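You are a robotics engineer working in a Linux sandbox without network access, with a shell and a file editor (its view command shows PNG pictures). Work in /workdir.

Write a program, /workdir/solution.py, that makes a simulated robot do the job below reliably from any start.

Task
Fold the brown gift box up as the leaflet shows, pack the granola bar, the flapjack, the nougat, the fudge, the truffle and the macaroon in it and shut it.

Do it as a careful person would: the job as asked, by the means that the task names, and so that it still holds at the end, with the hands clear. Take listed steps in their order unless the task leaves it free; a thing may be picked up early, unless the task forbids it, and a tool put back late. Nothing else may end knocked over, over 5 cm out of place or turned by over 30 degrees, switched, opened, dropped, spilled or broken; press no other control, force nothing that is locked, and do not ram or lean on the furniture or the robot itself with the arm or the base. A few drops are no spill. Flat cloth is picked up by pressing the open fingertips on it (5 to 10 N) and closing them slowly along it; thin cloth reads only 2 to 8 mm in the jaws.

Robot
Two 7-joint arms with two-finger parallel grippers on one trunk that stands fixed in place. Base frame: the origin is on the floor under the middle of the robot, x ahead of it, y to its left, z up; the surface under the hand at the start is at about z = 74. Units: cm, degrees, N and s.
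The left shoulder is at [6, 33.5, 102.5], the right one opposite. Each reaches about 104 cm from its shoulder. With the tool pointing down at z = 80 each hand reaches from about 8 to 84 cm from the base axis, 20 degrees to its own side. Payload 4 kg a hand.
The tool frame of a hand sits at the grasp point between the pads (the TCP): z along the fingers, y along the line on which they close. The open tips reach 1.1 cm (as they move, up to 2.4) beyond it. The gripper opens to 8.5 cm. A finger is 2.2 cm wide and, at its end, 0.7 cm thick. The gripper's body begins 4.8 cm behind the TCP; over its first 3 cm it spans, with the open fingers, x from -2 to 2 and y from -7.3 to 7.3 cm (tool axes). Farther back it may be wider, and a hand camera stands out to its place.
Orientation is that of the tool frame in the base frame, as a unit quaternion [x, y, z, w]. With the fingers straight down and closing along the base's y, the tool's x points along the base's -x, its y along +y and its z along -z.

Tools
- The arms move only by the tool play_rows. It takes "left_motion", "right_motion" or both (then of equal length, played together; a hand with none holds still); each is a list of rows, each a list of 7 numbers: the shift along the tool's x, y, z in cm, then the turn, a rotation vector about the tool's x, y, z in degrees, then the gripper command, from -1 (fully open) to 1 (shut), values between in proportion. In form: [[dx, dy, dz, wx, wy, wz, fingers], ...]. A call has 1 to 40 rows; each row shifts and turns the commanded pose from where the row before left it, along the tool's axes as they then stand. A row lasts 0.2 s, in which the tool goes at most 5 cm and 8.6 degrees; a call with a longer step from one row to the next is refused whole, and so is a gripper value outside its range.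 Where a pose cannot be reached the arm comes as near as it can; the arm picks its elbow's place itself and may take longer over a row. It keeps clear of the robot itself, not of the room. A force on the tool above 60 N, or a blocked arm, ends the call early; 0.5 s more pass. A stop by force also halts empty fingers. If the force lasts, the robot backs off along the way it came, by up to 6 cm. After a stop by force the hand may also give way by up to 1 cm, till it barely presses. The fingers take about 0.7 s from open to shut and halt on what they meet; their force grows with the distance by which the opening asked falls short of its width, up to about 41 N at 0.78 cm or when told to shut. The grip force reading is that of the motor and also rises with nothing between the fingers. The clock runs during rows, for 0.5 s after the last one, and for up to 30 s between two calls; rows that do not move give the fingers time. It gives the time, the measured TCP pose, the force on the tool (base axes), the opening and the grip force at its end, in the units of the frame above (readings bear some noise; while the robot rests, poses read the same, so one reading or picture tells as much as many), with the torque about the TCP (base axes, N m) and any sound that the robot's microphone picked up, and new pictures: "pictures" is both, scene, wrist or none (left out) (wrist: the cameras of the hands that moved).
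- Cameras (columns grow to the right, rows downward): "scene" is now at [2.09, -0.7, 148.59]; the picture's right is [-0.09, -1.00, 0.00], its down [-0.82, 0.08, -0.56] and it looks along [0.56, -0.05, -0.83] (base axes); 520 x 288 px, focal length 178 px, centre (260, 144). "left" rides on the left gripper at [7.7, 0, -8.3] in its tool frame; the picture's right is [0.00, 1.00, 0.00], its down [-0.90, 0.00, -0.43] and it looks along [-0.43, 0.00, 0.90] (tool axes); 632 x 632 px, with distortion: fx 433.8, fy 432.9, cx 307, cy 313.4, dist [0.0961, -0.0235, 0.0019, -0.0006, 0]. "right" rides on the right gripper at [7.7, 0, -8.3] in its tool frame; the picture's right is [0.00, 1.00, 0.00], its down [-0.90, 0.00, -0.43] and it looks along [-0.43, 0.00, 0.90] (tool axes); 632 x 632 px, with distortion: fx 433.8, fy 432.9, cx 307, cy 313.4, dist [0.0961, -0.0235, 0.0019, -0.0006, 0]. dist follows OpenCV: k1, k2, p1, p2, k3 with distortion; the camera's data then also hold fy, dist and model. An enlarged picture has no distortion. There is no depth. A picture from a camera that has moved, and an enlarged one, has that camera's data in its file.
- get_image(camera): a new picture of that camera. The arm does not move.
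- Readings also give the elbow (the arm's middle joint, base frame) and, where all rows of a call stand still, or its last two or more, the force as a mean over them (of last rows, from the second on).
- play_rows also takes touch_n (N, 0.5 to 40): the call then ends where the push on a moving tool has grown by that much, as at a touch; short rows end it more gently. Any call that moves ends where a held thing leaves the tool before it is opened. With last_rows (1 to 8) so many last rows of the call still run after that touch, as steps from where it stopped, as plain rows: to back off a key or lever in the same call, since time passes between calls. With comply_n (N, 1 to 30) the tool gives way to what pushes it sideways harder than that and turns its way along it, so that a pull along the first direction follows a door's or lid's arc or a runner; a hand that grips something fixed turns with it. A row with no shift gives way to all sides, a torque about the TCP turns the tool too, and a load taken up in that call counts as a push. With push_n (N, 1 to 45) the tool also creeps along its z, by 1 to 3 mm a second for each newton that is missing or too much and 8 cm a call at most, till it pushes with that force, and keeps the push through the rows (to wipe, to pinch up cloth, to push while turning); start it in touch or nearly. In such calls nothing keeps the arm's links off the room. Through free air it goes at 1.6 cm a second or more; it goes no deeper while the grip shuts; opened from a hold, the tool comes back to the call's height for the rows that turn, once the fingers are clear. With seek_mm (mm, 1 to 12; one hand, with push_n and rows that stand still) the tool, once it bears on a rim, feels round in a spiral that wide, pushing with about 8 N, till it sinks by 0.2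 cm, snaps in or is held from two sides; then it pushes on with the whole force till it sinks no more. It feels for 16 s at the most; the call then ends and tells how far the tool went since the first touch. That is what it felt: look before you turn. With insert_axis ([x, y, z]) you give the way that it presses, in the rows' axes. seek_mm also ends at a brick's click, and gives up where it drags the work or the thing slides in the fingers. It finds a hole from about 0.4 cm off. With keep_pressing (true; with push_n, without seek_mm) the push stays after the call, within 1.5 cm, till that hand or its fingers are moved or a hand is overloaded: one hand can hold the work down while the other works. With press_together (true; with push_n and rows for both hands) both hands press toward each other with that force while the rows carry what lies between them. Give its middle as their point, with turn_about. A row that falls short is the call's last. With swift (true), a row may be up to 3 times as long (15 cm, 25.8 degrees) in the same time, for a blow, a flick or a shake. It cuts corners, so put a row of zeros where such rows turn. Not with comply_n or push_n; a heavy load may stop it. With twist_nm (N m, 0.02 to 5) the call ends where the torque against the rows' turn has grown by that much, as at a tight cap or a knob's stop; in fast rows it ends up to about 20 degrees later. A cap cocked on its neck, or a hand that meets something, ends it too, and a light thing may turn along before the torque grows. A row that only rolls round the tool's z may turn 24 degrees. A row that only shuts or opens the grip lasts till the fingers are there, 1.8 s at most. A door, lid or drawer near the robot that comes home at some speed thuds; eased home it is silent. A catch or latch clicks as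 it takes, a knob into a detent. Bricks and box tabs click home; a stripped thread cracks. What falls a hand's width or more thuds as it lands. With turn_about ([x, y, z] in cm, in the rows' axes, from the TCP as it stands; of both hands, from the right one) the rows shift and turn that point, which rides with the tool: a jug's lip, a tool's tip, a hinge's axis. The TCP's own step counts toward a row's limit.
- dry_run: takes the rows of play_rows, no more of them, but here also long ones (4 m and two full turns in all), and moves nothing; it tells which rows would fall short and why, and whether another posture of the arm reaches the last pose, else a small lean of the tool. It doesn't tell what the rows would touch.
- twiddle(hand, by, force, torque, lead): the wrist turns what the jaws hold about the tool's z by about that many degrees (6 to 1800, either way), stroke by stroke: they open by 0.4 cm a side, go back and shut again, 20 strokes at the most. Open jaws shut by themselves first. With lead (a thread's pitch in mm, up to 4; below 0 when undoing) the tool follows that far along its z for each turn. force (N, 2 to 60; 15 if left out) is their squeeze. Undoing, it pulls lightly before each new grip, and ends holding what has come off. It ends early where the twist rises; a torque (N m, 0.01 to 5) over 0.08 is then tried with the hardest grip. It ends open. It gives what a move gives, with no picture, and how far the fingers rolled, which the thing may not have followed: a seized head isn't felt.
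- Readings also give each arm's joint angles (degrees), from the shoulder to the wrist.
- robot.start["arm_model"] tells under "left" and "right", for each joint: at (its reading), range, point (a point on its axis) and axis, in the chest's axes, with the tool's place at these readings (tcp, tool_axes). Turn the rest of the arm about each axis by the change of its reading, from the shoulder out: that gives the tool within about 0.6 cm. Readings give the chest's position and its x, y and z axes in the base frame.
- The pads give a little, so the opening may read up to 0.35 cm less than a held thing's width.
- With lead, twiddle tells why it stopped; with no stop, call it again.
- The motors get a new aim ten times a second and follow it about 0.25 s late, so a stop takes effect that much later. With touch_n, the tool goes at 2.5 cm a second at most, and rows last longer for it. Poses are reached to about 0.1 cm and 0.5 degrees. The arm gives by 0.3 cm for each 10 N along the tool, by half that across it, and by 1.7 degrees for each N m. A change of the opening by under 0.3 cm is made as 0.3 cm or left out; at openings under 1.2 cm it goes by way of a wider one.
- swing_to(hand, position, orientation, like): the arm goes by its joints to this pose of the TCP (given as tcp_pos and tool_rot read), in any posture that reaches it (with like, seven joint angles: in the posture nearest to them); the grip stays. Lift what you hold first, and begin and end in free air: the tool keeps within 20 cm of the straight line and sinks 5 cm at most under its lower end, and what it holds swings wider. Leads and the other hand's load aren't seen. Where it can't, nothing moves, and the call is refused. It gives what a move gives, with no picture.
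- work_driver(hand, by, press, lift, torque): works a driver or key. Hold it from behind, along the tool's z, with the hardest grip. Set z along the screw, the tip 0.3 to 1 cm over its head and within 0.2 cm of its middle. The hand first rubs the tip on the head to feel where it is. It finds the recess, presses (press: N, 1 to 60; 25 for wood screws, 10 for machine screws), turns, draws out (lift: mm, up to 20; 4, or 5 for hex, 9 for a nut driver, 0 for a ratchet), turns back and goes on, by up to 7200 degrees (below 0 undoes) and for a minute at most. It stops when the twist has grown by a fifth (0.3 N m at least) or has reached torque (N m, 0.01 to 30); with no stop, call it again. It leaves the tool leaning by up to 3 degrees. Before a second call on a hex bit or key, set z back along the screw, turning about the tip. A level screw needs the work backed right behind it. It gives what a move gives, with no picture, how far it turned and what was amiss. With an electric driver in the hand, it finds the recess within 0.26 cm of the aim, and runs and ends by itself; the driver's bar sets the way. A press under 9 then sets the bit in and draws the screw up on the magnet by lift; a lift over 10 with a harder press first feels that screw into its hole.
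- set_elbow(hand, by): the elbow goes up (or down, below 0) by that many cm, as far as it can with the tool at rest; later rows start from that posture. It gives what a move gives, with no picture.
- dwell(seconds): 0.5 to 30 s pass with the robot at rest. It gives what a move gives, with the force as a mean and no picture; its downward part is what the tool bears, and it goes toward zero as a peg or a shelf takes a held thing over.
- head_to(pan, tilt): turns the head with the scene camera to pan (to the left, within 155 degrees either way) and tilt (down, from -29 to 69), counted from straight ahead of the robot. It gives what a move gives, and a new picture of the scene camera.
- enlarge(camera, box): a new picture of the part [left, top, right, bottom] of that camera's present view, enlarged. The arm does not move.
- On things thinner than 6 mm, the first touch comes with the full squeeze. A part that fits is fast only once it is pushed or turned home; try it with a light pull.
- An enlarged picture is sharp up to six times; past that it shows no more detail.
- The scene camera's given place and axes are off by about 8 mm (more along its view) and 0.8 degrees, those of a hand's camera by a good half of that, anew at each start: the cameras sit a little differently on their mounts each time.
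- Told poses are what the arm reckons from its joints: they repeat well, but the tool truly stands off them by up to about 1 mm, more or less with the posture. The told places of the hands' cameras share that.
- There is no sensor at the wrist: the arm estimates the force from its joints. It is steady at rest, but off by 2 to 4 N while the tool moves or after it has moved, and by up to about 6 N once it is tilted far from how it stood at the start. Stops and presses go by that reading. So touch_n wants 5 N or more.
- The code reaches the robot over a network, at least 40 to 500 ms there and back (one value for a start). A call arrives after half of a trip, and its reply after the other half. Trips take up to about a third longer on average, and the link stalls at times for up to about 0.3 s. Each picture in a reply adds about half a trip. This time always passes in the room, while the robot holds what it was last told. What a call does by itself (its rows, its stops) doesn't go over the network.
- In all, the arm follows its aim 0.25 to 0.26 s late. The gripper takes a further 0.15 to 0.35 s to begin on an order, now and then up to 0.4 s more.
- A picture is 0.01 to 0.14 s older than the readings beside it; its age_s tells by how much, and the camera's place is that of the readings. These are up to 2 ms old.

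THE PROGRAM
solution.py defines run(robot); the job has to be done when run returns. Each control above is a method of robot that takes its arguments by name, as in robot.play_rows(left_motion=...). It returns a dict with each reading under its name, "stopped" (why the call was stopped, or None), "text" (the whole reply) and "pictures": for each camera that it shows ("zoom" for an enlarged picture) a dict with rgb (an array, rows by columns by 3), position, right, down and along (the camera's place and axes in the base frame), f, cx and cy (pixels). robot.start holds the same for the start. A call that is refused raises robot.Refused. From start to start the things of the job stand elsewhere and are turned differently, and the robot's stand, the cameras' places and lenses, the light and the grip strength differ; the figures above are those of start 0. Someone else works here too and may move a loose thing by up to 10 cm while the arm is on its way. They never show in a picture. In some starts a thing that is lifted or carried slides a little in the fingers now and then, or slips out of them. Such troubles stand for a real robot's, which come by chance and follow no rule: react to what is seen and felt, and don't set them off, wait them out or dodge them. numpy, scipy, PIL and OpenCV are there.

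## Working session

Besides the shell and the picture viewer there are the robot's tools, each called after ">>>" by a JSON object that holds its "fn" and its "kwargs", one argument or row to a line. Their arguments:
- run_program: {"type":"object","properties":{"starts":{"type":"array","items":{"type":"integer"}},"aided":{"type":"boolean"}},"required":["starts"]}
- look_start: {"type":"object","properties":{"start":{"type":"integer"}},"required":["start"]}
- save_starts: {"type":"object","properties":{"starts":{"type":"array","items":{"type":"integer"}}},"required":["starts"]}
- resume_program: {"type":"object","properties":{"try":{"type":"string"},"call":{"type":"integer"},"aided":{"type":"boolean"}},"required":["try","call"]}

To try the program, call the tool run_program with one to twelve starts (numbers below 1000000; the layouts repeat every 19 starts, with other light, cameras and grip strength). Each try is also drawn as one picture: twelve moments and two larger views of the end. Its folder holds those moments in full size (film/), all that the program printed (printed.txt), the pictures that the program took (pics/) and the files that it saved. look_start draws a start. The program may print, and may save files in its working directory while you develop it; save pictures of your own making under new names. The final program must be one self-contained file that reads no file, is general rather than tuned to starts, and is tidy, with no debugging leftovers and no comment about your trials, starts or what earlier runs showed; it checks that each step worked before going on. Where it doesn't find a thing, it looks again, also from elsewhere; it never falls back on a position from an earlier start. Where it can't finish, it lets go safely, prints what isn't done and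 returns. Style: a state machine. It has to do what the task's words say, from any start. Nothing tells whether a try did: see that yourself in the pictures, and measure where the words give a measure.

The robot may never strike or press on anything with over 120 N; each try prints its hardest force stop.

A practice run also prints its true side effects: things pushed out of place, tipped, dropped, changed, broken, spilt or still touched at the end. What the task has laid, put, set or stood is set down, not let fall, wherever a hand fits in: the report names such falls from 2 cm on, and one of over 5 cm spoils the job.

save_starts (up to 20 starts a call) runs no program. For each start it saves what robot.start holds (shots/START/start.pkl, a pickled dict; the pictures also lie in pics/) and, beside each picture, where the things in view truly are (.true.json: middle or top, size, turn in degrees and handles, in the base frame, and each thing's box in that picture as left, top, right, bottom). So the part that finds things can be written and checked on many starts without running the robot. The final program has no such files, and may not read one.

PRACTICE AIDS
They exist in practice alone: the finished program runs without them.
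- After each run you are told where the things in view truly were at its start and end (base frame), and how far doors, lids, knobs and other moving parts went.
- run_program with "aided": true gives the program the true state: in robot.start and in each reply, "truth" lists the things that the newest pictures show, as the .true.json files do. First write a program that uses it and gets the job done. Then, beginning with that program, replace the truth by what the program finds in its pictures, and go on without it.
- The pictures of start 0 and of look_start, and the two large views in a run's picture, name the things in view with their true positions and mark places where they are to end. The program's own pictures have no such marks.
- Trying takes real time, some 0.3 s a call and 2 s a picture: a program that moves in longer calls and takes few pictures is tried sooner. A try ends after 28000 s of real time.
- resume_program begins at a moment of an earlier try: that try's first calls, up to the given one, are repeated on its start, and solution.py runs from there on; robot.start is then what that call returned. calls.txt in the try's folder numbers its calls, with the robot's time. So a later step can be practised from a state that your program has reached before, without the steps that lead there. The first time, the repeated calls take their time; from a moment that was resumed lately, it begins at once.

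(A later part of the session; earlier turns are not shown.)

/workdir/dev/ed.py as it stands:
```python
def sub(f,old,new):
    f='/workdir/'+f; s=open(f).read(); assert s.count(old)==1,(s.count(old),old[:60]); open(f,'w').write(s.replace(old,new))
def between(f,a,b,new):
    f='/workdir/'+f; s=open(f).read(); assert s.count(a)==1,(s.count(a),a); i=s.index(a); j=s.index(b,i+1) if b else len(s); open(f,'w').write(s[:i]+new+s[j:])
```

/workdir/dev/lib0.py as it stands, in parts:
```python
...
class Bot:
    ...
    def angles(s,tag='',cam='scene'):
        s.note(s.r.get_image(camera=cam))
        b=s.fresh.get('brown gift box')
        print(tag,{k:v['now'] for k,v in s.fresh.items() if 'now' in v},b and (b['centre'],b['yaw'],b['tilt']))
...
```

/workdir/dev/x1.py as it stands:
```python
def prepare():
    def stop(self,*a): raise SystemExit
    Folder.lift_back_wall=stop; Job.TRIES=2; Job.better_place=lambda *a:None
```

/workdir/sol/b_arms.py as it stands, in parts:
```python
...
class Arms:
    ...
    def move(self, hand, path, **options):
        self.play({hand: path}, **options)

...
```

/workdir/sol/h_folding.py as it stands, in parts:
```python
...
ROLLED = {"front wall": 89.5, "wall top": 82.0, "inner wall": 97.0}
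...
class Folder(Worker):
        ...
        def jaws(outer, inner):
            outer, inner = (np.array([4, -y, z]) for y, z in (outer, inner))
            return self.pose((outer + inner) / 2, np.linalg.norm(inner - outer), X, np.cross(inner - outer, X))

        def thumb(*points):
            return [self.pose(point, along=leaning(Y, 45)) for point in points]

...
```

```bash
cd /workdir && python3 - <<'E'
exec(open('dev/ed.py').read())
between('sol/h_folding.py','        arms.move(back, thumb((0, 5, 8), (-4.5, 2, 8)','    def latch_front','''        holding = arms.aim[back]
        arms.move(back, thumb((0, 5, 8), (-4.5, 2, 8), (-4.5, -7.7, 7)), step=2)
        arms.move(back, thumb((-4.5, -7.7, 4.2)), step=0.25, rest=8)
        arms.move(back, [*thumb((-4.5, -7.7, 8), (-4.5, 2, 8), (0, 5, 8), (0, 5, 1.5)), holding], step=1.5)
        if arms.clicks:
            self.scene.angles.update(ROLLED)
        arms.move(front, [jaws((11, 2), (5, 2)), jaws((12.5, 3), (4.4, 5)), jaws((13.5, 3.8), (7.2, 9.2))], step=0.7)

''')
E
dev/mk 042_start17 150 "front wall" dev/x1.py
```

```text
(no output)
```

>>> {"fn": "resume_program", "kwargs": {
  "try": "042_start17",
  "call": 150,
  "aided": true
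}}

```text
start 17: the program ran to its end; ended at 435 s after 51 calls; force stops 0; side effects: none; picture: runs/049_start17/film.png
truly, at the start (base frame, cm): brown gift box middle [60.1, 1.0, 74.1], turned -17.0 degrees; granola bar middle [80.0, -17.1, 74.8], turned -2.0 degrees; brown gift box inside top [60.1, 1.1, 74.3], turned -17.0 degrees; flapjack middle [79.6, -1.5, 74.9], turned 173.0 degrees; nougat middle [71.1, -25.1, 75.0], turned -90.0 degrees; fudge middle [78.9, -10.0, 75.0], turned -110.0 degrees; truffle middle [60.3, -26.7, 75.1], turned 48.0 degrees; macaroon middle [69.4, -31.8, 75.1], turned 90.0 degrees; brown gift box left back ear middle [52.5, 14.2, 74.1], turned to 0.0 degrees (shut 90.0, open 0.0); brown gift box left lid wing middle [56.4, 23.9, 74.1], turned to 0.0 degrees (shut 90.0, open 0.0); brown gift box left side middle [49.4, 4.1, 74.1], turned to 0.0 degrees (shut 90.0, open 0.0); brown gift box back wall middle [63.1, 11.1, 74.1], turned to -0.0 degrees (shut 90.0, open 0.0); brown gift box lid middle [65.9, 20.8, 74.1], turned to 0.0 degrees (shut 90.0, open 0.0); brown gift box left front ear middle [46.4, -6.2, 74.1], turned to -0.0 degrees (shut 90.0, open 0.0); brown gift box lid flap middle [68.7, 30.0, 74.1], turned to 0.0 degrees (shut 90.0, open 0.0); brown gift box right back ear middle [73.6, 7.9, 74.1], turned to 0.0 degrees (shut 90.0, open 0.0)
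truly, at the end (base frame, cm): brown gift box middle [52.7, -1.4, 74.2], turned -3.0 degrees; granola bar middle [80.0, -17.1, 74.8], turned -2.0 degrees; brown gift box inside top [52.7, -1.3, 74.3], turned -3.0 degrees; flapjack middle [79.6, -1.5, 74.9], turned 173.0 degrees; nougat middle [71.1, -25.1, 75.0], turned -90.0 degrees; fudge middle [78.9, -10.0, 75.0], turned -110.0 degrees; truffle middle [60.3, -26.7, 75.1], turned 48.0 degrees; macaroon middle [69.4, -31.8, 75.1], turned 90.0 degrees; brown gift box lid flap middle [54.4, 28.7, 74.2], turned to 0.0 degrees (shut 90.0, open 0.0); brown gift box wall top middle [52.0, -12.5, 78.3], turned to 37.3 degrees (shut 90.0, open 0.0); brown gift box inner wall middle [52.2, -10.3, 79.4], turned to 70.4 degrees (shut 90.0, open 0.0); brown gift box left lid wing middle [43.8, 20.0, 74.2], turned to 0.0 degrees (shut 90.0, open 0.0); brown gift box front wall middle [52.1, -11.1, 76.1], turned to 52.7 degrees (shut 90.0, open 0.0); brown gift box left front ear middle [46.4, -9.0, 76.7], turned to 88.8 degrees (shut 90.0, open 0.0); brown gift box lid middle [53.9, 19.2, 74.2], turned to -0.1 degrees (shut 90.0, open 0.0); brown gift box right lid wing middle [63.9, 18.9, 74.2], turned to 0.0 degrees (shut 90.0, open 0.0)
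truly, parts that move: brown gift box left back ear turns from 90 (shut) to 0 (open) degrees: 0 at the start, 0 to 88.2 on the way, 88.2 at the end; brown gift box left lid wing turns from 90 (shut) to 0 (open) degrees: 0 at the start, 0 to 0 on the way, 0 at the end; brown gift box left side turns from 90 (shut) to 0 (open) degrees: 0 at the start, 0 to 88.2 on the way, 88 at the end; brown gift box back wall turns from 90 (shut) to 0 (open) degrees: -0 at the start, -0 to 0.2 on the way, 0.1 at the end; brown gift box lid turns from 90 (shut) to 0 (open) degrees: 0 at the start, -0.1 to 0 on the way, -0.1 at the end; brown gift box left front ear turns from 90 (shut) to 0 (open) degrees: -0 at the start, -0 to 90.1 on the way, 88.8 at the end; brown gift box lid flap turns from 90 (shut) to 0 (open) degrees: 0 at the start, 0 to 0 on the way, 0 at the end; brown gift box right back ear turns from 90 (shut) to 0 (open) degrees: 0 at the start, 0 to 86.5 on the way, 86.5 at the end
```

```bash
cd /workdir && dev/pr . && dev/mv . 18 24 l x | cut -c1-200; dev/mk
```

```text
== 049_start17
 see 5 [52.2 -1.4 -2.9] fw=49/53 wt=38/28 iw=62/45 fs=87 ffe=86/87 fbe=87 ns=86 nfe=88/90 nbe=88
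337 front wall -> 28 [52.4 -1.3 -3.4] iw=69/70
383 front wall -> 51 [52.6 -1.4 -3.6] iw=72/70
 PRINT Not done: front wall, tabs, back crease, back wall, lid laid back, far wing, near wing, flap, lid up, granola bar, nougat, flapjack, fudge, truffle, macaroon, cont
END 51 432 ffe=87 fw=53 iw=70 nfe=89 wt=37
18 364 roll_front/claw_front l [0.1 5 0.7] d[0.17 -0.08 1.57] F[-2 1 28] 0.0 20 E -6 fbe=86 ffe=90 fs=88 fw=90 iw=120 nbe=88 wt=58 j7 [55, 5] 
19 367 roll_front/claw_front l [-4.5 -7.7 6.8] d[0.01 -0.03 -0.16] F[2 -1 0] 0.0 20 E -6 ffe=90 fs=88 fw=90 iw=119 nbe=88 nfe=90 ns=88 wt=60 j7 [44, 5] 
20 372 roll_front/claw_front l [-4.4 -7.6 5.1] d[0.09 0.11 0.9] F[-0 1 15] 0.0 16 E -6 ffe=90 fs=88 fw=90 iw=114 nbe=88 nfe=90 ns=88 wt=66 j7 [49, 5] 
21 377 roll_front/claw_front l [-0 5 0.6] d[0.08 -0.05 1.56] F[-3 1 29] 0.0 20 E -6 fbe=86 ffe=90 fs=88 fw=90 iw=114 nbe=88 wt=66 j7 [55, 5] 
22 380 roll_front/claw_front l [0 5 0.6] d[0.1 -0.07 1.55] F[-2 0 29] 0.0 20 E -24 fbe=86 ffe=87 fw=53 iw=70 nbe=88 ns=88 wt=37 j7 [55, 51] 
23 383 withdraw/go_home E -24 ffe=87 fw=53 iw=70 nfe=89 wt=37 j7 [14, 14] 
```

>>> {"fn": "run_program", "kwargs": {
  "starts": [8,14,17,12,5,18],
  "aided": true
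}}

```text
start 8: the program ran to its end; ended at 756 s after 416 calls; force stops 0; side effects: none; picture: runs/050_start8/film.png
truly, at the start (base frame, cm): brown gift box middle [42.7, -3.0, 74.1], turned 37.0 degrees; granola bar middle [64.6, 14.4, 74.8], turned -170.0 degrees; brown gift box inside top [42.6, -2.9, 74.3], turned 37.0 degrees; flapjack middle [65.5, 6.2, 74.9], turned 164.0 degrees; nougat middle [59.1, -31.6, 75.0], turned -38.0 degrees; fudge middle [72.5, -11.9, 75.0], turned 14.0 degrees; truffle middle [64.5, -24.0, 75.1], turned 159.0 degrees; macaroon middle [58.7, -21.0, 75.1], turned 91.0 degrees; brown gift box inner wall middle [52.4, -15.7, 74.1], turned to -0.0 degrees (shut 90.0, open 0.0); brown gift box left front ear middle [40.4, -18.3, 74.1], turned to -0.0 degrees (shut 90.0, open 0.0); brown gift box wall top middle [50.8, -13.6, 74.1], turned to -0.0 degrees (shut 90.0, open 0.0); brown gift box front wall middle [49.1, -11.4, 74.1], turned to -0.0 degrees (shut 90.0, open 0.0); brown gift box right back ear middle [45.1, 12.1, 74.1], turned to 0.0 degrees (shut 90.0, open 0.0); brown gift box right side middle [51.5, 3.7, 74.1], turned to 0.0 degrees (shut 90.0, open 0.0); brown gift box right lid wing middle [37.9, 19.7, 74.1], turned to 0.0 degrees (shut 90.0, open 0.0); brown gift box left side middle [33.9, -9.7, 74.1], turned to 0.0 degrees (shut 90.0, open 0.0)
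truly, at the end (base frame, cm): brown gift box middle [44.6, -0.7, 74.1], turned 1.0 degrees; granola bar middle [41.0, -0.7, 75.1], turned -89.0 degrees; brown gift box inside top [44.6, -0.5, 74.3], turned 1.0 degrees; flapjack middle [47.4, 3.7, 75.2], turned -179.0 degrees; nougat middle [48.1, -0.8, 75.3], turned -89.0 degrees; fudge middle [41.4, 3.9, 75.3], turned 91.0 degrees; truffle middle [41.6, -4.9, 75.4], turned -109.0 degrees; macaroon middle [47.6, -4.6, 75.4], turned 151.0 degrees; brown gift box wall top middle [44.7, -8.5, 79.0], turned to 79.9 degrees (shut 90.0, open 0.0); brown gift box front wall middle [44.7, -8.9, 76.6], turned to 89.5 degrees (shut 90.0, open 0.0); brown gift box inner wall middle [44.7, -8.2, 76.7], turned to 99.1 degrees (shut 90.0, open 0.0); brown gift box lid flap middle [44.7, -7.7, 76.8], turned to 86.8 degrees (shut 90.0, open 0.0); brown gift box lid middle [44.6, 0.0, 78.8], turned to 93.0 degrees (shut 90.0, open 0.0); brown gift box back wall middle [44.5, 7.6, 76.6], turned to 87.8 degrees (shut 90.0, open 0.0); brown gift box right back ear middle [50.5, 7.2, 76.6], turned to 89.4 degrees (shut 90.0, open 0.0); brown gift box left lid wing middle [36.5, -0.4, 77.0], turned to 93.0 degrees (shut 90.0, open 0.0)
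truly, parts that move: brown gift box inner wall turns from 90 (shut) to 0 (open) degrees: -0 at the start, -0 to 121.7 on the way, 99.1 at the end; brown gift box left front ear turns from 90 (shut) to 0 (open) degrees: -0 at the start, -50.5 to 155 on the way, 89.6 at the end; brown gift box wall top turns from 90 (shut) to 0 (open) degrees: -0 at the start, -0 to 80.3 on the way, 79.9 at the end; brown gift box front wall turns from 90 (shut) to 0 (open) degrees: -0 at the start, -0 to 91.7 on the way, 89.5 at the end; brown gift box right back ear turns from 90 (shut) to 0 (open) degrees: 0 at the start, -27.9 to 147.9 on the way, 89.4 at the end; brown gift box right side turns from 90 (shut) to 0 (open) degrees: 0 at the start, 0 to 146.7 on the way, 89.3 at the end; brown gift box right lid wing turns from 90 (shut) to 0 (open) degrees: 0 at the start, 0 to 158.6 on the way, 93.4 at the end; brown gift box left side turns from 90 (shut) to 0 (open) degrees: 0 at the start, 0 to 152.3 on the way, 89.3 at the end

start 14: the program ran to its end; ended at 829 s after 411 calls; force stops 0; side effects: none; picture: runs/050_start14/film.png
truly, at the start (base frame, cm): brown gift box middle [46.7, -3.3, 74.1], turned -174.0 degrees; granola bar middle [60.5, 17.6, 74.8], turned -135.0 degrees; brown gift box inside top [46.7, -3.5, 74.3], turned -174.0 degrees; flapjack middle [69.1, 14.8, 74.9], turned -3.0 degrees; nougat middle [66.0, -16.9, 75.0], turned 130.0 degrees; fudge middle [68.4, 6.7, 75.0], turned 86.0 degrees; truffle middle [68.7, -2.4, 75.1], turned 14.0 degrees; macaroon middle [74.2, -31.6, 75.1], turned 136.0 degrees; brown gift box right lid wing middle [38.7, -25.1, 74.1], turned to 0.0 degrees (shut 90.0, open 0.0); brown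 gift box right back ear middle [36.7, -14.8, 74.1], turned to 0.0 degrees (shut 90.0, open 0.0); brown gift box inner wall middle [45.2, 12.6, 74.1], turned to 0.0 degrees (shut 90.0, open 0.0); brown gift box lid middle [48.7, -23.8, 74.1], turned to 0.0 degrees (shut 90.0, open 0.0); brown gift box back wall middle [47.7, -13.8, 74.1], turned to -0.0 degrees (shut 90.0, open 0.0); brown gift box wall top middle [45.4, 10.0, 74.1], turned to -0.0 degrees (shut 90.0, open 0.0); brown gift box front wall middle [45.7, 7.2, 74.1], turned to -0.0 degrees (shut 90.0, open 0.0); brown gift box right front ear middle [34.7, 6.3, 74.1], turned to -0.0 degrees (shut 90.0, open 0.0)
truly, at the end (base frame, cm): brown gift box middle [44.9, 5.6, 74.1], turned -180.0 degrees; granola bar middle [41.6, 5.6, 75.1], turned 90.0 degrees; brown gift box inside top [44.9, 5.4, 74.3], turned -180.0 degrees; flapjack middle [47.6, 1.3, 75.2], turned 0.0 degrees; nougat middle [47.5, 6.6, 75.3], turned 91.0 degrees; fudge middle [41.8, 0.9, 75.3], turned 0.0 degrees; truffle middle [42.0, 10.0, 75.4], turned 45.0 degrees; macaroon middle [47.8, 10.5, 75.4], turned -105.0 degrees; brown gift box wall top middle [44.9, 13.4, 79.0], turned to 79.7 degrees (shut 90.0, open 0.0); brown gift box front wall middle [44.9, 13.8, 76.6], turned to 89.5 degrees (shut 90.0, open 0.0); brown gift box inner wall middle [44.9, 13.1, 76.7], turned to 99.3 degrees (shut 90.0, open 0.0); brown gift box lid flap middle [44.9, 12.7, 76.8], turned to 87.9 degrees (shut 90.0, open 0.0); brown gift box back wall middle [44.9, -2.6, 76.6], turned to 88.6 degrees (shut 90.0, open 0.0); brown gift box left back ear middle [50.9, -2.2, 76.6], turned to 89.5 degrees (shut 90.0, open 0.0); brown gift box right back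 ear middle [38.9, -2.2, 76.6], turned to 89.6 degrees (shut 90.0, open 0.0); brown gift box lid middle [44.9, 5.0, 78.9], turned to 92.0 degrees (shut 90.0, open 0.0)
truly, parts that move: brown gift box right lid wing turns from 90 (shut) to 0 (open) degrees: 0 at the start, 0 to 156.7 on the way, 92.4 at the end; brown gift box right back ear turns from 90 (shut) to 0 (open) degrees: 0 at the start, -45.2 to 154 on the way, 89.6 at the end; brown gift box inner wall turns from 90 (shut) to 0 (open) degrees: 0 at the start, 0 to 121.7 on the way, 99.3 at the end; brown gift box lid turns from 90 (shut) to 0 (open) degrees: 0 at the start, -0.7 to 92 on the way, 92 at the end; brown gift box back wall turns from 90 (shut) to 0 (open) degrees: -0 at the start, -0 to 90.5 on the way, 88.6 at the end; brown gift box wall top turns from 90 (shut) to 0 (open) degrees: -0 at the start, -0 to 80.5 on the way, 79.7 at the end; brown gift box front wall turns from 90 (shut) to 0 (open) degrees: -0 at the start, -0 to 91.7 on the way, 89.5 at the end; brown gift box right front ear turns from 90 (shut) to 0 (open) degrees: -0 at the start, -45.2 to 151.7 on the way, 89.6 at the end

start 17: the program ran to its end; ended at 1050 s after 495 calls; force stops 0; side effects: none; picture: runs/050_start17/film.png
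truly, at the start (base frame, cm): brown gift box middle [60.1, 1.0, 74.1], turned -17.0 degrees; granola bar middle [80.0, -17.1, 74.8], turned -2.0 degrees; brown gift box inside top [60.1, 1.1, 74.3], turned -17.0 degrees; flapjack middle [79.6, -1.5, 74.9], turned 173.0 degrees; nougat middle [71.1, -25.1, 75.0], turned -90.0 degrees; fudge middle [78.9, -10.0, 75.0], turned -110.0 degrees; truffle middle [60.3, -26.7, 75.1], turned 48.0 degrees; macaroon middle [69.4, -31.8, 75.1], turned 90.0 degrees; brown gift box left back ear middle [52.5, 14.2, 74.1], turned to 0.0 degrees (shut 90.0, open 0.0); brown gift box left lid wing middle [56.4, 23.9, 74.1], turned to 0.0 degrees (shut 90.0, open 0.0); brown gift box left side middle [49.4, 4.1, 74.1], turned to 0.0 degrees (shut 90.0, open 0.0); brown gift box back wall middle [63.1, 11.1, 74.1], turned to -0.0 degrees (shut 90.0, open 0.0); brown gift box lid middle [65.9, 20.8, 74.1], turned to 0.0 degrees (shut 90.0, open 0.0); brown gift box left front ear middle [46.4, -6.2, 74.1], turned to -0.0 degrees (shut 90.0, open 0.0); brown gift box lid flap middle [68.7, 30.0, 74.1], turned to 0.0 degrees (shut 90.0, open 0.0); brown gift box right back ear middle [73.6, 7.9, 74.1], turned to 0.0 degrees (shut 90.0, open 0.0)
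truly, at the end (base frame, cm): brown gift box middle [53.5, -3.3, 74.1], turned -2.0 degrees; granola bar middle [50.0, -3.2, 75.1], turned 86.0 degrees; brown gift box inside top [53.5, -3.1, 74.3], turned -2.0 degrees; flapjack middle [54.1, 2.1, 75.2], turned 179.0 degrees; nougat middle [57.1, -3.7, 75.3], turned -92.0 degrees; fudge middle [48.5, 1.3, 75.3], turned 177.0 degrees; truffle middle [50.3, -7.3, 75.4], turned 135.0 degrees; macaroon middle [56.2, -7.6, 75.4], turned 148.0 degrees; brown gift box wall top middle [53.2, -11.1, 79.0], turned to 78.8 degrees (shut 90.0, open 0.0); brown gift box front wall middle [53.2, -11.5, 76.6], turned to 89.5 degrees (shut 90.0, open 0.0); brown gift box inner wall middle [53.2, -10.8, 76.7], turned to 100.2 degrees (shut 90.0, open 0.0); brown gift box lid flap middle [53.2, -10.3, 76.7], turned to 87.0 degrees (shut 90.0, open 0.0); brown gift box lid middle [53.5, -2.7, 78.8], turned to 92.9 degrees (shut 90.0, open 0.0); brown gift box left side middle [44.8, -3.0, 76.6], turned to 89.3 degrees (shut 90.0, open 0.0); brown gift box left lid wing middle [45.4, -2.6, 76.9], turned to 91.9 degrees (shut 90.0, open 0.0); brown gift box right side middle [62.2, -3.6, 76.6], turned to 89.3 degrees (shut 90.0, open 0.0)
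truly, parts that move: brown gift box left back ear turns from 90 (shut) to 0 (open) degrees: 0 at the start, -35.7 to 150.5 on the way, 89.5 at the end; brown gift box left lid wing turns from 90 (shut) to 0 (open) degrees: 0 at the start, 0 to 155.8 on the way, 91.9 at the end; brown gift box left side turns from 90 (shut) to 0 (open) degrees: 0 at the start, 0 to 148.5 on the way, 89.3 at the end; brown gift box back wall turns from 90 (shut) to 0 (open) degrees: -0 at the start, -0 to 90.5 on the way, 88.3 at the end; brown gift box lid turns from 90 (shut) to 0 (open) degrees: 0 at the start, -2.8 to 92.9 on the way, 92.9 at the end; brown gift box left front ear turns from 90 (shut) to 0 (open) degrees: -0 at the start, -35.8 to 154.3 on the way, 89.6 at the end; brown gift box lid flap turns from 90 (shut) to 0 (open) degrees: 0 at the start, 0 to 113.1 on the way, 87 at the end; brown gift box right back ear turns from 90 (shut) to 0 (open) degrees: 0 at the start, -24.6 to 147.9 on the way, 89.5 at the end

start 12: the program ran to its end; ended at 1030 s after 557 calls; force stops 0; side effects: none; picture: runs/050_start12/film.png
truly, at the start (base frame, cm): brown gift box middle [43.2, -8.3, 74.1], turned 155.0 degrees; granola bar middle [52.0, 19.6, 74.8], turned 159.0 degrees; brown gift box inside top [43.1, -8.5, 74.3], turned 155.0 degrees; flapjack middle [58.9, 12.0, 74.9], turned 46.0 degrees; nougat middle [69.4, -4.4, 75.0], turned -54.0 degrees; fudge middle [66.1, 12.3, 75.0], turned -3.0 degrees; truffle middle [67.5, -23.9, 75.1], turned -93.0 degrees; macaroon middle [63.3, -8.6, 75.1], turned 178.0 degrees; brown gift box inner wall middle [50.0, 6.2, 74.1], turned to 0.0 degrees (shut 90.0, open 0.0); brown gift box right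 front ear middle [37.8, 6.1, 74.1], turned to -0.0 degrees (shut 90.0, open 0.0); brown gift box wall top middle [48.9, 3.7, 74.1], turned to -0.0 degrees (shut 90.0, open 0.0); brown gift box front wall middle [47.7, 1.3, 74.1], turned to -0.0 degrees (shut 90.0, open 0.0); brown gift box left back ear middle [48.7, -22.5, 74.1], turned to 0.0 degrees (shut 90.0, open 0.0); brown gift box left lid wing middle [43.3, -31.5, 74.1], turned to 0.0 degrees (shut 90.0, open 0.0); brown gift box back wall middle [38.7, -17.9, 74.1], turned to -0.0 degrees (shut 90.0, open 0.0); brown gift box lid middle [34.4, -26.9, 74.1], turned to -0.0 degrees (shut 90.0, open 0.0)
truly, at the end (base frame, cm): brown gift box middle [42.5, 0.0, 74.1], turned -179.0 degrees; granola bar middle [39.0, 0.2, 75.1], turned 90.0 degrees; brown gift box inside top [42.5, -0.2, 74.3], turned -179.0 degrees; flapjack middle [45.3, -4.1, 75.2], turned 0.0 degrees; nougat middle [46.2, 0.2, 75.3], turned -90.0 degrees; fudge middle [39.3, -4.4, 75.3], turned -90.0 degrees; truffle middle [39.7, 4.1, 75.4], turned -3.0 degrees; macaroon middle [45.6, 4.1, 75.4], turned -152.0 degrees; brown gift box back wall middle [42.6, -8.3, 76.6], turned to 87.5 degrees (shut 90.0, open 0.0); brown gift box left back ear middle [48.6, -7.8, 76.6], turned to 89.4 degrees (shut 90.0, open 0.0); brown gift box right back ear middle [36.6, -7.9, 76.6], turned to 89.4 degrees (shut 90.0, open 0.0); brown gift box wall top middle [42.4, 7.8, 79.0], turned to 79.9 degrees (shut 90.0, open 0.0); brown gift box lid middle [42.5, -0.7, 78.8], turned to 93.8 degrees (shut 90.0, open 0.0); brown gift box front wall middle [42.4, 8.2, 76.6], turned to 89.5 degrees (shut 90.0, open 0.0); brown gift box inner wall middle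 [42.4, 7.5, 76.7], turned to 99.2 degrees (shut 90.0, open 0.0); brown gift box lid flap middle [42.4, 7.0, 76.7], turned to 86.0 degrees (shut 90.0, open 0.0)
truly, parts that move: brown gift box inner wall turns from 90 (shut) to 0 (open) degrees: 0 at the start, 0 to 120.3 on the way, 99.2 at the end; brown gift box right front ear turns from 90 (shut) to 0 (open) degrees: -0 at the start, -68.7 to 155.1 on the way, 89.6 at the end; brown gift box wall top turns from 90 (shut) to 0 (open) degrees: -0 at the start, -0 to 80.4 on the way, 79.9 at the end; brown gift box front wall turns from 90 (shut) to 0 (open) degrees: -0 at the start, -0 to 90.9 on the way, 89.5 at the end; brown gift box left back ear turns from 90 (shut) to 0 (open) degrees: 0 at the start, -27.9 to 149.5 on the way, 89.4 at the end; brown gift box left lid wing turns from 90 (shut) to 0 (open) degrees: 0 at the start, 0 to 157.6 on the way, 92.6 at the end; brown gift box back wall turns from 90 (shut) to 0 (open) degrees: -0 at the start, -0 to 90.5 on the way, 87.5 at the end; brown gift box lid turns from 90 (shut) to 0 (open) degrees: -0 at the start, -2.4 to 93.8 on the way, 93.8 at the end

start 5: the program ran to its end; ended at 825 s after 478 calls; force stops 0; side effects: none; picture: runs/050_start5/film.png
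truly, at the start (base frame, cm): brown gift box middle [39.6, -11.4, 74.1], turned -20.0 degrees; granola bar middle [63.2, 28.0, 74.8], turned -150.0 degrees; brown gift box inside top [39.7, -11.3, 74.3], turned -20.0 degrees; flapjack middle [60.2, 13.6, 74.9], turned 131.0 degrees; nougat middle [68.1, 19.3, 75.0], turned -165.0 degrees; fudge middle [67.0, 2.4, 75.0], turned 140.0 degrees; truffle middle [54.7, -22.8, 75.1], turned 6.0 degrees; macaroon middle [60.7, -11.3, 75.1], turned 177.0 degrees; brown gift box lid flap middle [49.7, 17.0, 74.1], turned to 0.0 degrees (shut 90.0, open 0.0); brown gift box lid middle [46.5, 8.0, 74.1], turned to 0.0 degrees (shut 90.0, open 0.0); brown gift box left lid wing middle [37.2, 11.6, 74.1], turned to 0.0 degrees (shut 90.0, open 0.0); brown gift box right lid wing middle [56.1, 4.9, 74.1], turned to 0.0 degrees (shut 90.0, open 0.0); brown gift box right side middle [50.0, -15.2, 74.1], turned to 0.0 degrees (shut 90.0, open 0.0); brown gift box right front ear middle [46.4, -25.3, 74.1], turned to -0.0 degrees (shut 90.0, open 0.0); brown gift box front wall middle [36.1, -21.4, 74.1], turned to -0.0 degrees (shut 90.0, open 0.0); brown gift box right back ear middle [53.5, -5.2, 74.1], turned to 0.0 degrees (shut 90.0, open 0.0)
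truly, at the end (base frame, cm): brown gift box middle [39.7, -6.2, 74.1], turned -2.0 degrees; granola bar middle [36.3, -6.4, 75.1], turned -92.0 degrees; brown gift box inside top [39.7, -6.0, 74.3], turned -2.0 degrees; flapjack middle [42.8, -2.1, 75.2], turned -1.0 degrees; nougat middle [43.3, -6.5, 75.3], turned -91.0 degrees; fudge middle [36.9, -1.6, 75.3], turned 89.0 degrees; brown gift box wall top middle [39.5, -14.0, 79.0], turned to 81.7 degrees (shut 90.0, open 0.0); brown gift box right front ear middle [45.3, -14.2, 76.6], turned to 89.6 degrees (shut 90.0, open 0.0); brown gift box front wall middle [39.5, -14.3, 76.6], turned to 89.5 degrees (shut 90.0, open 0.0); brown gift box inner wall middle [39.5, -13.6, 76.7], turned to 97.3 degrees (shut 90.0, open 0.0); brown gift box lid flap middle [39.5, -13.2, 76.9], turned to 86.7 degrees (shut 90.0, open 0.0); brown gift box lid middle [39.8, -5.4, 78.9], turned to 93.0 degrees (shut 90.0, open 0.0); brown gift box right lid wing middle [47.8, -6.0, 77.1], turned to 92.9 degrees (shut 90.0, open 0.0); brown gift box right side middle [48.4, -6.4, 76.6], turned to 89.4 degrees (shut 90.0, open 0.0); brown gift box left lid wing middle [31.6, -5.5, 77.0], turned to 92.6 degrees (shut 90.0, open 0.0); brown gift box left side middle [31.1, -5.9, 76.6], turned to 89.5 degrees (shut 90.0, open 0.0)
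truly, parts that move: brown gift box lid flap turns from 90 (shut) to 0 (open) degrees: 0 at the start, 0 to 116 on the way, 86.7 at the end; brown gift box lid turns from 90 (shut) to 0 (open) degrees: 0 at the start, -1.3 to 93 on the way, 93 at the end; brown gift box left lid wing turns from 90 (shut) to 0 (open) degrees: 0 at the start, 0 to 157.2 on the way, 92.6 at the end; brown gift box right lid wing turns from 90 (shut) to 0 (open) degrees: 0 at the start, 0 to 157.8 on the way, 92.9 at the end; brown gift box right side turns from 90 (shut) to 0 (open) degrees: 0 at the start, 0 to 147.7 on the way, 89.4 at the end; brown gift box right front ear turns from 90 (shut) to 0 (open) degrees: -0 at the start, -31.9 to 152.2 on the way, 89.6 at the end; brown gift box front wall turns from 90 (shut) to 0 (open) degrees: -0 at the start, -0 to 91.4 on the way, 89.5 at the end; brown gift box right back ear turns from 90 (shut) to 0 (open) degrees: 0 at the start, -31.8 to 151.5 on the way, 89.4 at the end

start 18: the program ran to its end; ended at 810 s after 440 calls; force stops 0; side effects: none; picture: runs/050_start18/film.png
truly, at the start (base frame, cm): brown gift box middle [46.6, -14.1, 74.1], turned -10.0 degrees; granola bar middle [68.0, 22.2, 74.8], turned 65.0 degrees; brown gift box inside top [46.6, -13.9, 74.3], turned -10.0 degrees; flapjack middle [70.9, 12.0, 74.9], turned 75.0 degrees; nougat middle [70.2, -4.0, 75.0], turned -85.0 degrees; fudge middle [66.7, -18.7, 75.0], turned -163.0 degrees; truffle middle [76.1, -25.3, 75.1], turned -136.0 degrees; macaroon middle [65.6, -10.9, 75.1], turned 126.0 degrees; brown gift box front wall middle [44.7, -24.5, 74.1], turned to -0.0 degrees (shut 90.0, open 0.0); brown gift box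 wall top middle [44.2, -27.2, 74.1], turned to -0.0 degrees (shut 90.0, open 0.0); brown gift box right front ear middle [55.6, -26.6, 74.1], turned to -0.0 degrees (shut 90.0, open 0.0); brown gift box lid flap middle [52.0, 15.7, 74.1], turned to 0.0 degrees (shut 90.0, open 0.0); brown gift box inner wall middle [43.8, -29.9, 74.1], turned to 0.0 degrees (shut 90.0, open 0.0); brown gift box right side middle [57.5, -16.1, 74.1], turned to 0.0 degrees (shut 90.0, open 0.0); brown gift box lid middle [50.3, 6.2, 74.1], turned to 0.0 degrees (shut 90.0, open 0.0); brown gift box left front ear middle [33.8, -22.7, 74.1], turned to -0.0 degrees (shut 90.0, open 0.0)
truly, at the end (base frame, cm): brown gift box middle [44.6, -6.1, 74.1], turned -5.0 degrees; granola bar middle [41.4, -6.1, 75.1], turned 86.0 degrees; brown gift box inside top [44.6, -6.0, 74.3], turned -5.0 degrees; flapjack middle [47.8, -2.2, 75.2], turned -5.0 degrees; nougat middle [48.1, -6.8, 75.3], turned -95.0 degrees; brown gift box wall top middle [44.0, -14.0, 79.0], turned to 81.2 degrees (shut 90.0, open 0.0); brown gift box front wall middle [43.9, -14.3, 76.6], turned to 89.5 degrees (shut 90.0, open 0.0); brown gift box right front ear middle [49.7, -14.4, 76.6], turned to 89.6 degrees (shut 90.0, open 0.0); brown gift box inner wall middle [44.0, -13.6, 76.7], turned to 97.9 degrees (shut 90.0, open 0.0); brown gift box lid flap middle [44.0, -13.2, 76.8], turned to 87.5 degrees (shut 90.0, open 0.0); brown gift box lid middle [44.7, -5.5, 78.8], turned to 92.4 degrees (shut 90.0, open 0.0); brown gift box right lid wing middle [52.8, -6.5, 77.0], turned to 91.7 degrees (shut 90.0, open 0.0); brown gift box right side middle [53.3, -6.8, 76.6], turned to 89.3 degrees (shut 90.0, open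 0.0); brown gift box left lid wing middle [36.5, -5.1, 77.0], turned to 92.1 degrees (shut 90.0, open 0.0); brown gift box left side middle [36.0, -5.4, 76.6], turned to 89.3 degrees (shut 90.0, open 0.0); brown gift box right back ear middle [51.2, 1.2, 76.6], turned to 89.5 degrees (shut 90.0, open 0.0)
truly, parts that move: brown gift box front wall turns from 90 (shut) to 0 (open) degrees: -0 at the start, -0 to 91.7 on the way, 89.5 at the end; brown gift box wall top turns from 90 (shut) to 0 (open) degrees: -0 at the start, -0 to 81.4 on the way, 81.2 at the end; brown gift box right front ear turns from 90 (shut) to 0 (open) degrees: -0 at the start, -27.9 to 152 on the way, 89.6 at the end; brown gift box lid flap turns from 90 (shut) to 0 (open) degrees: 0 at the start, 0 to 115.2 on the way, 87.5 at the end; brown gift box inner wall turns from 90 (shut) to 0 (open) degrees: 0 at the start, 0 to 121.3 on the way, 97.9 at the end; brown gift box right side turns from 90 (shut) to 0 (open) degrees: 0 at the start, 0 to 146.7 on the way, 89.3 at the end; brown gift box lid turns from 90 (shut) to 0 (open) degrees: 0 at the start, -2.3 to 92.4 on the way, 92.4 at the end; brown gift box left front ear turns from 90 (shut) to 0 (open) degrees: -0 at the start, -45.3 to 150.7 on the way, 89.6 at the end
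```

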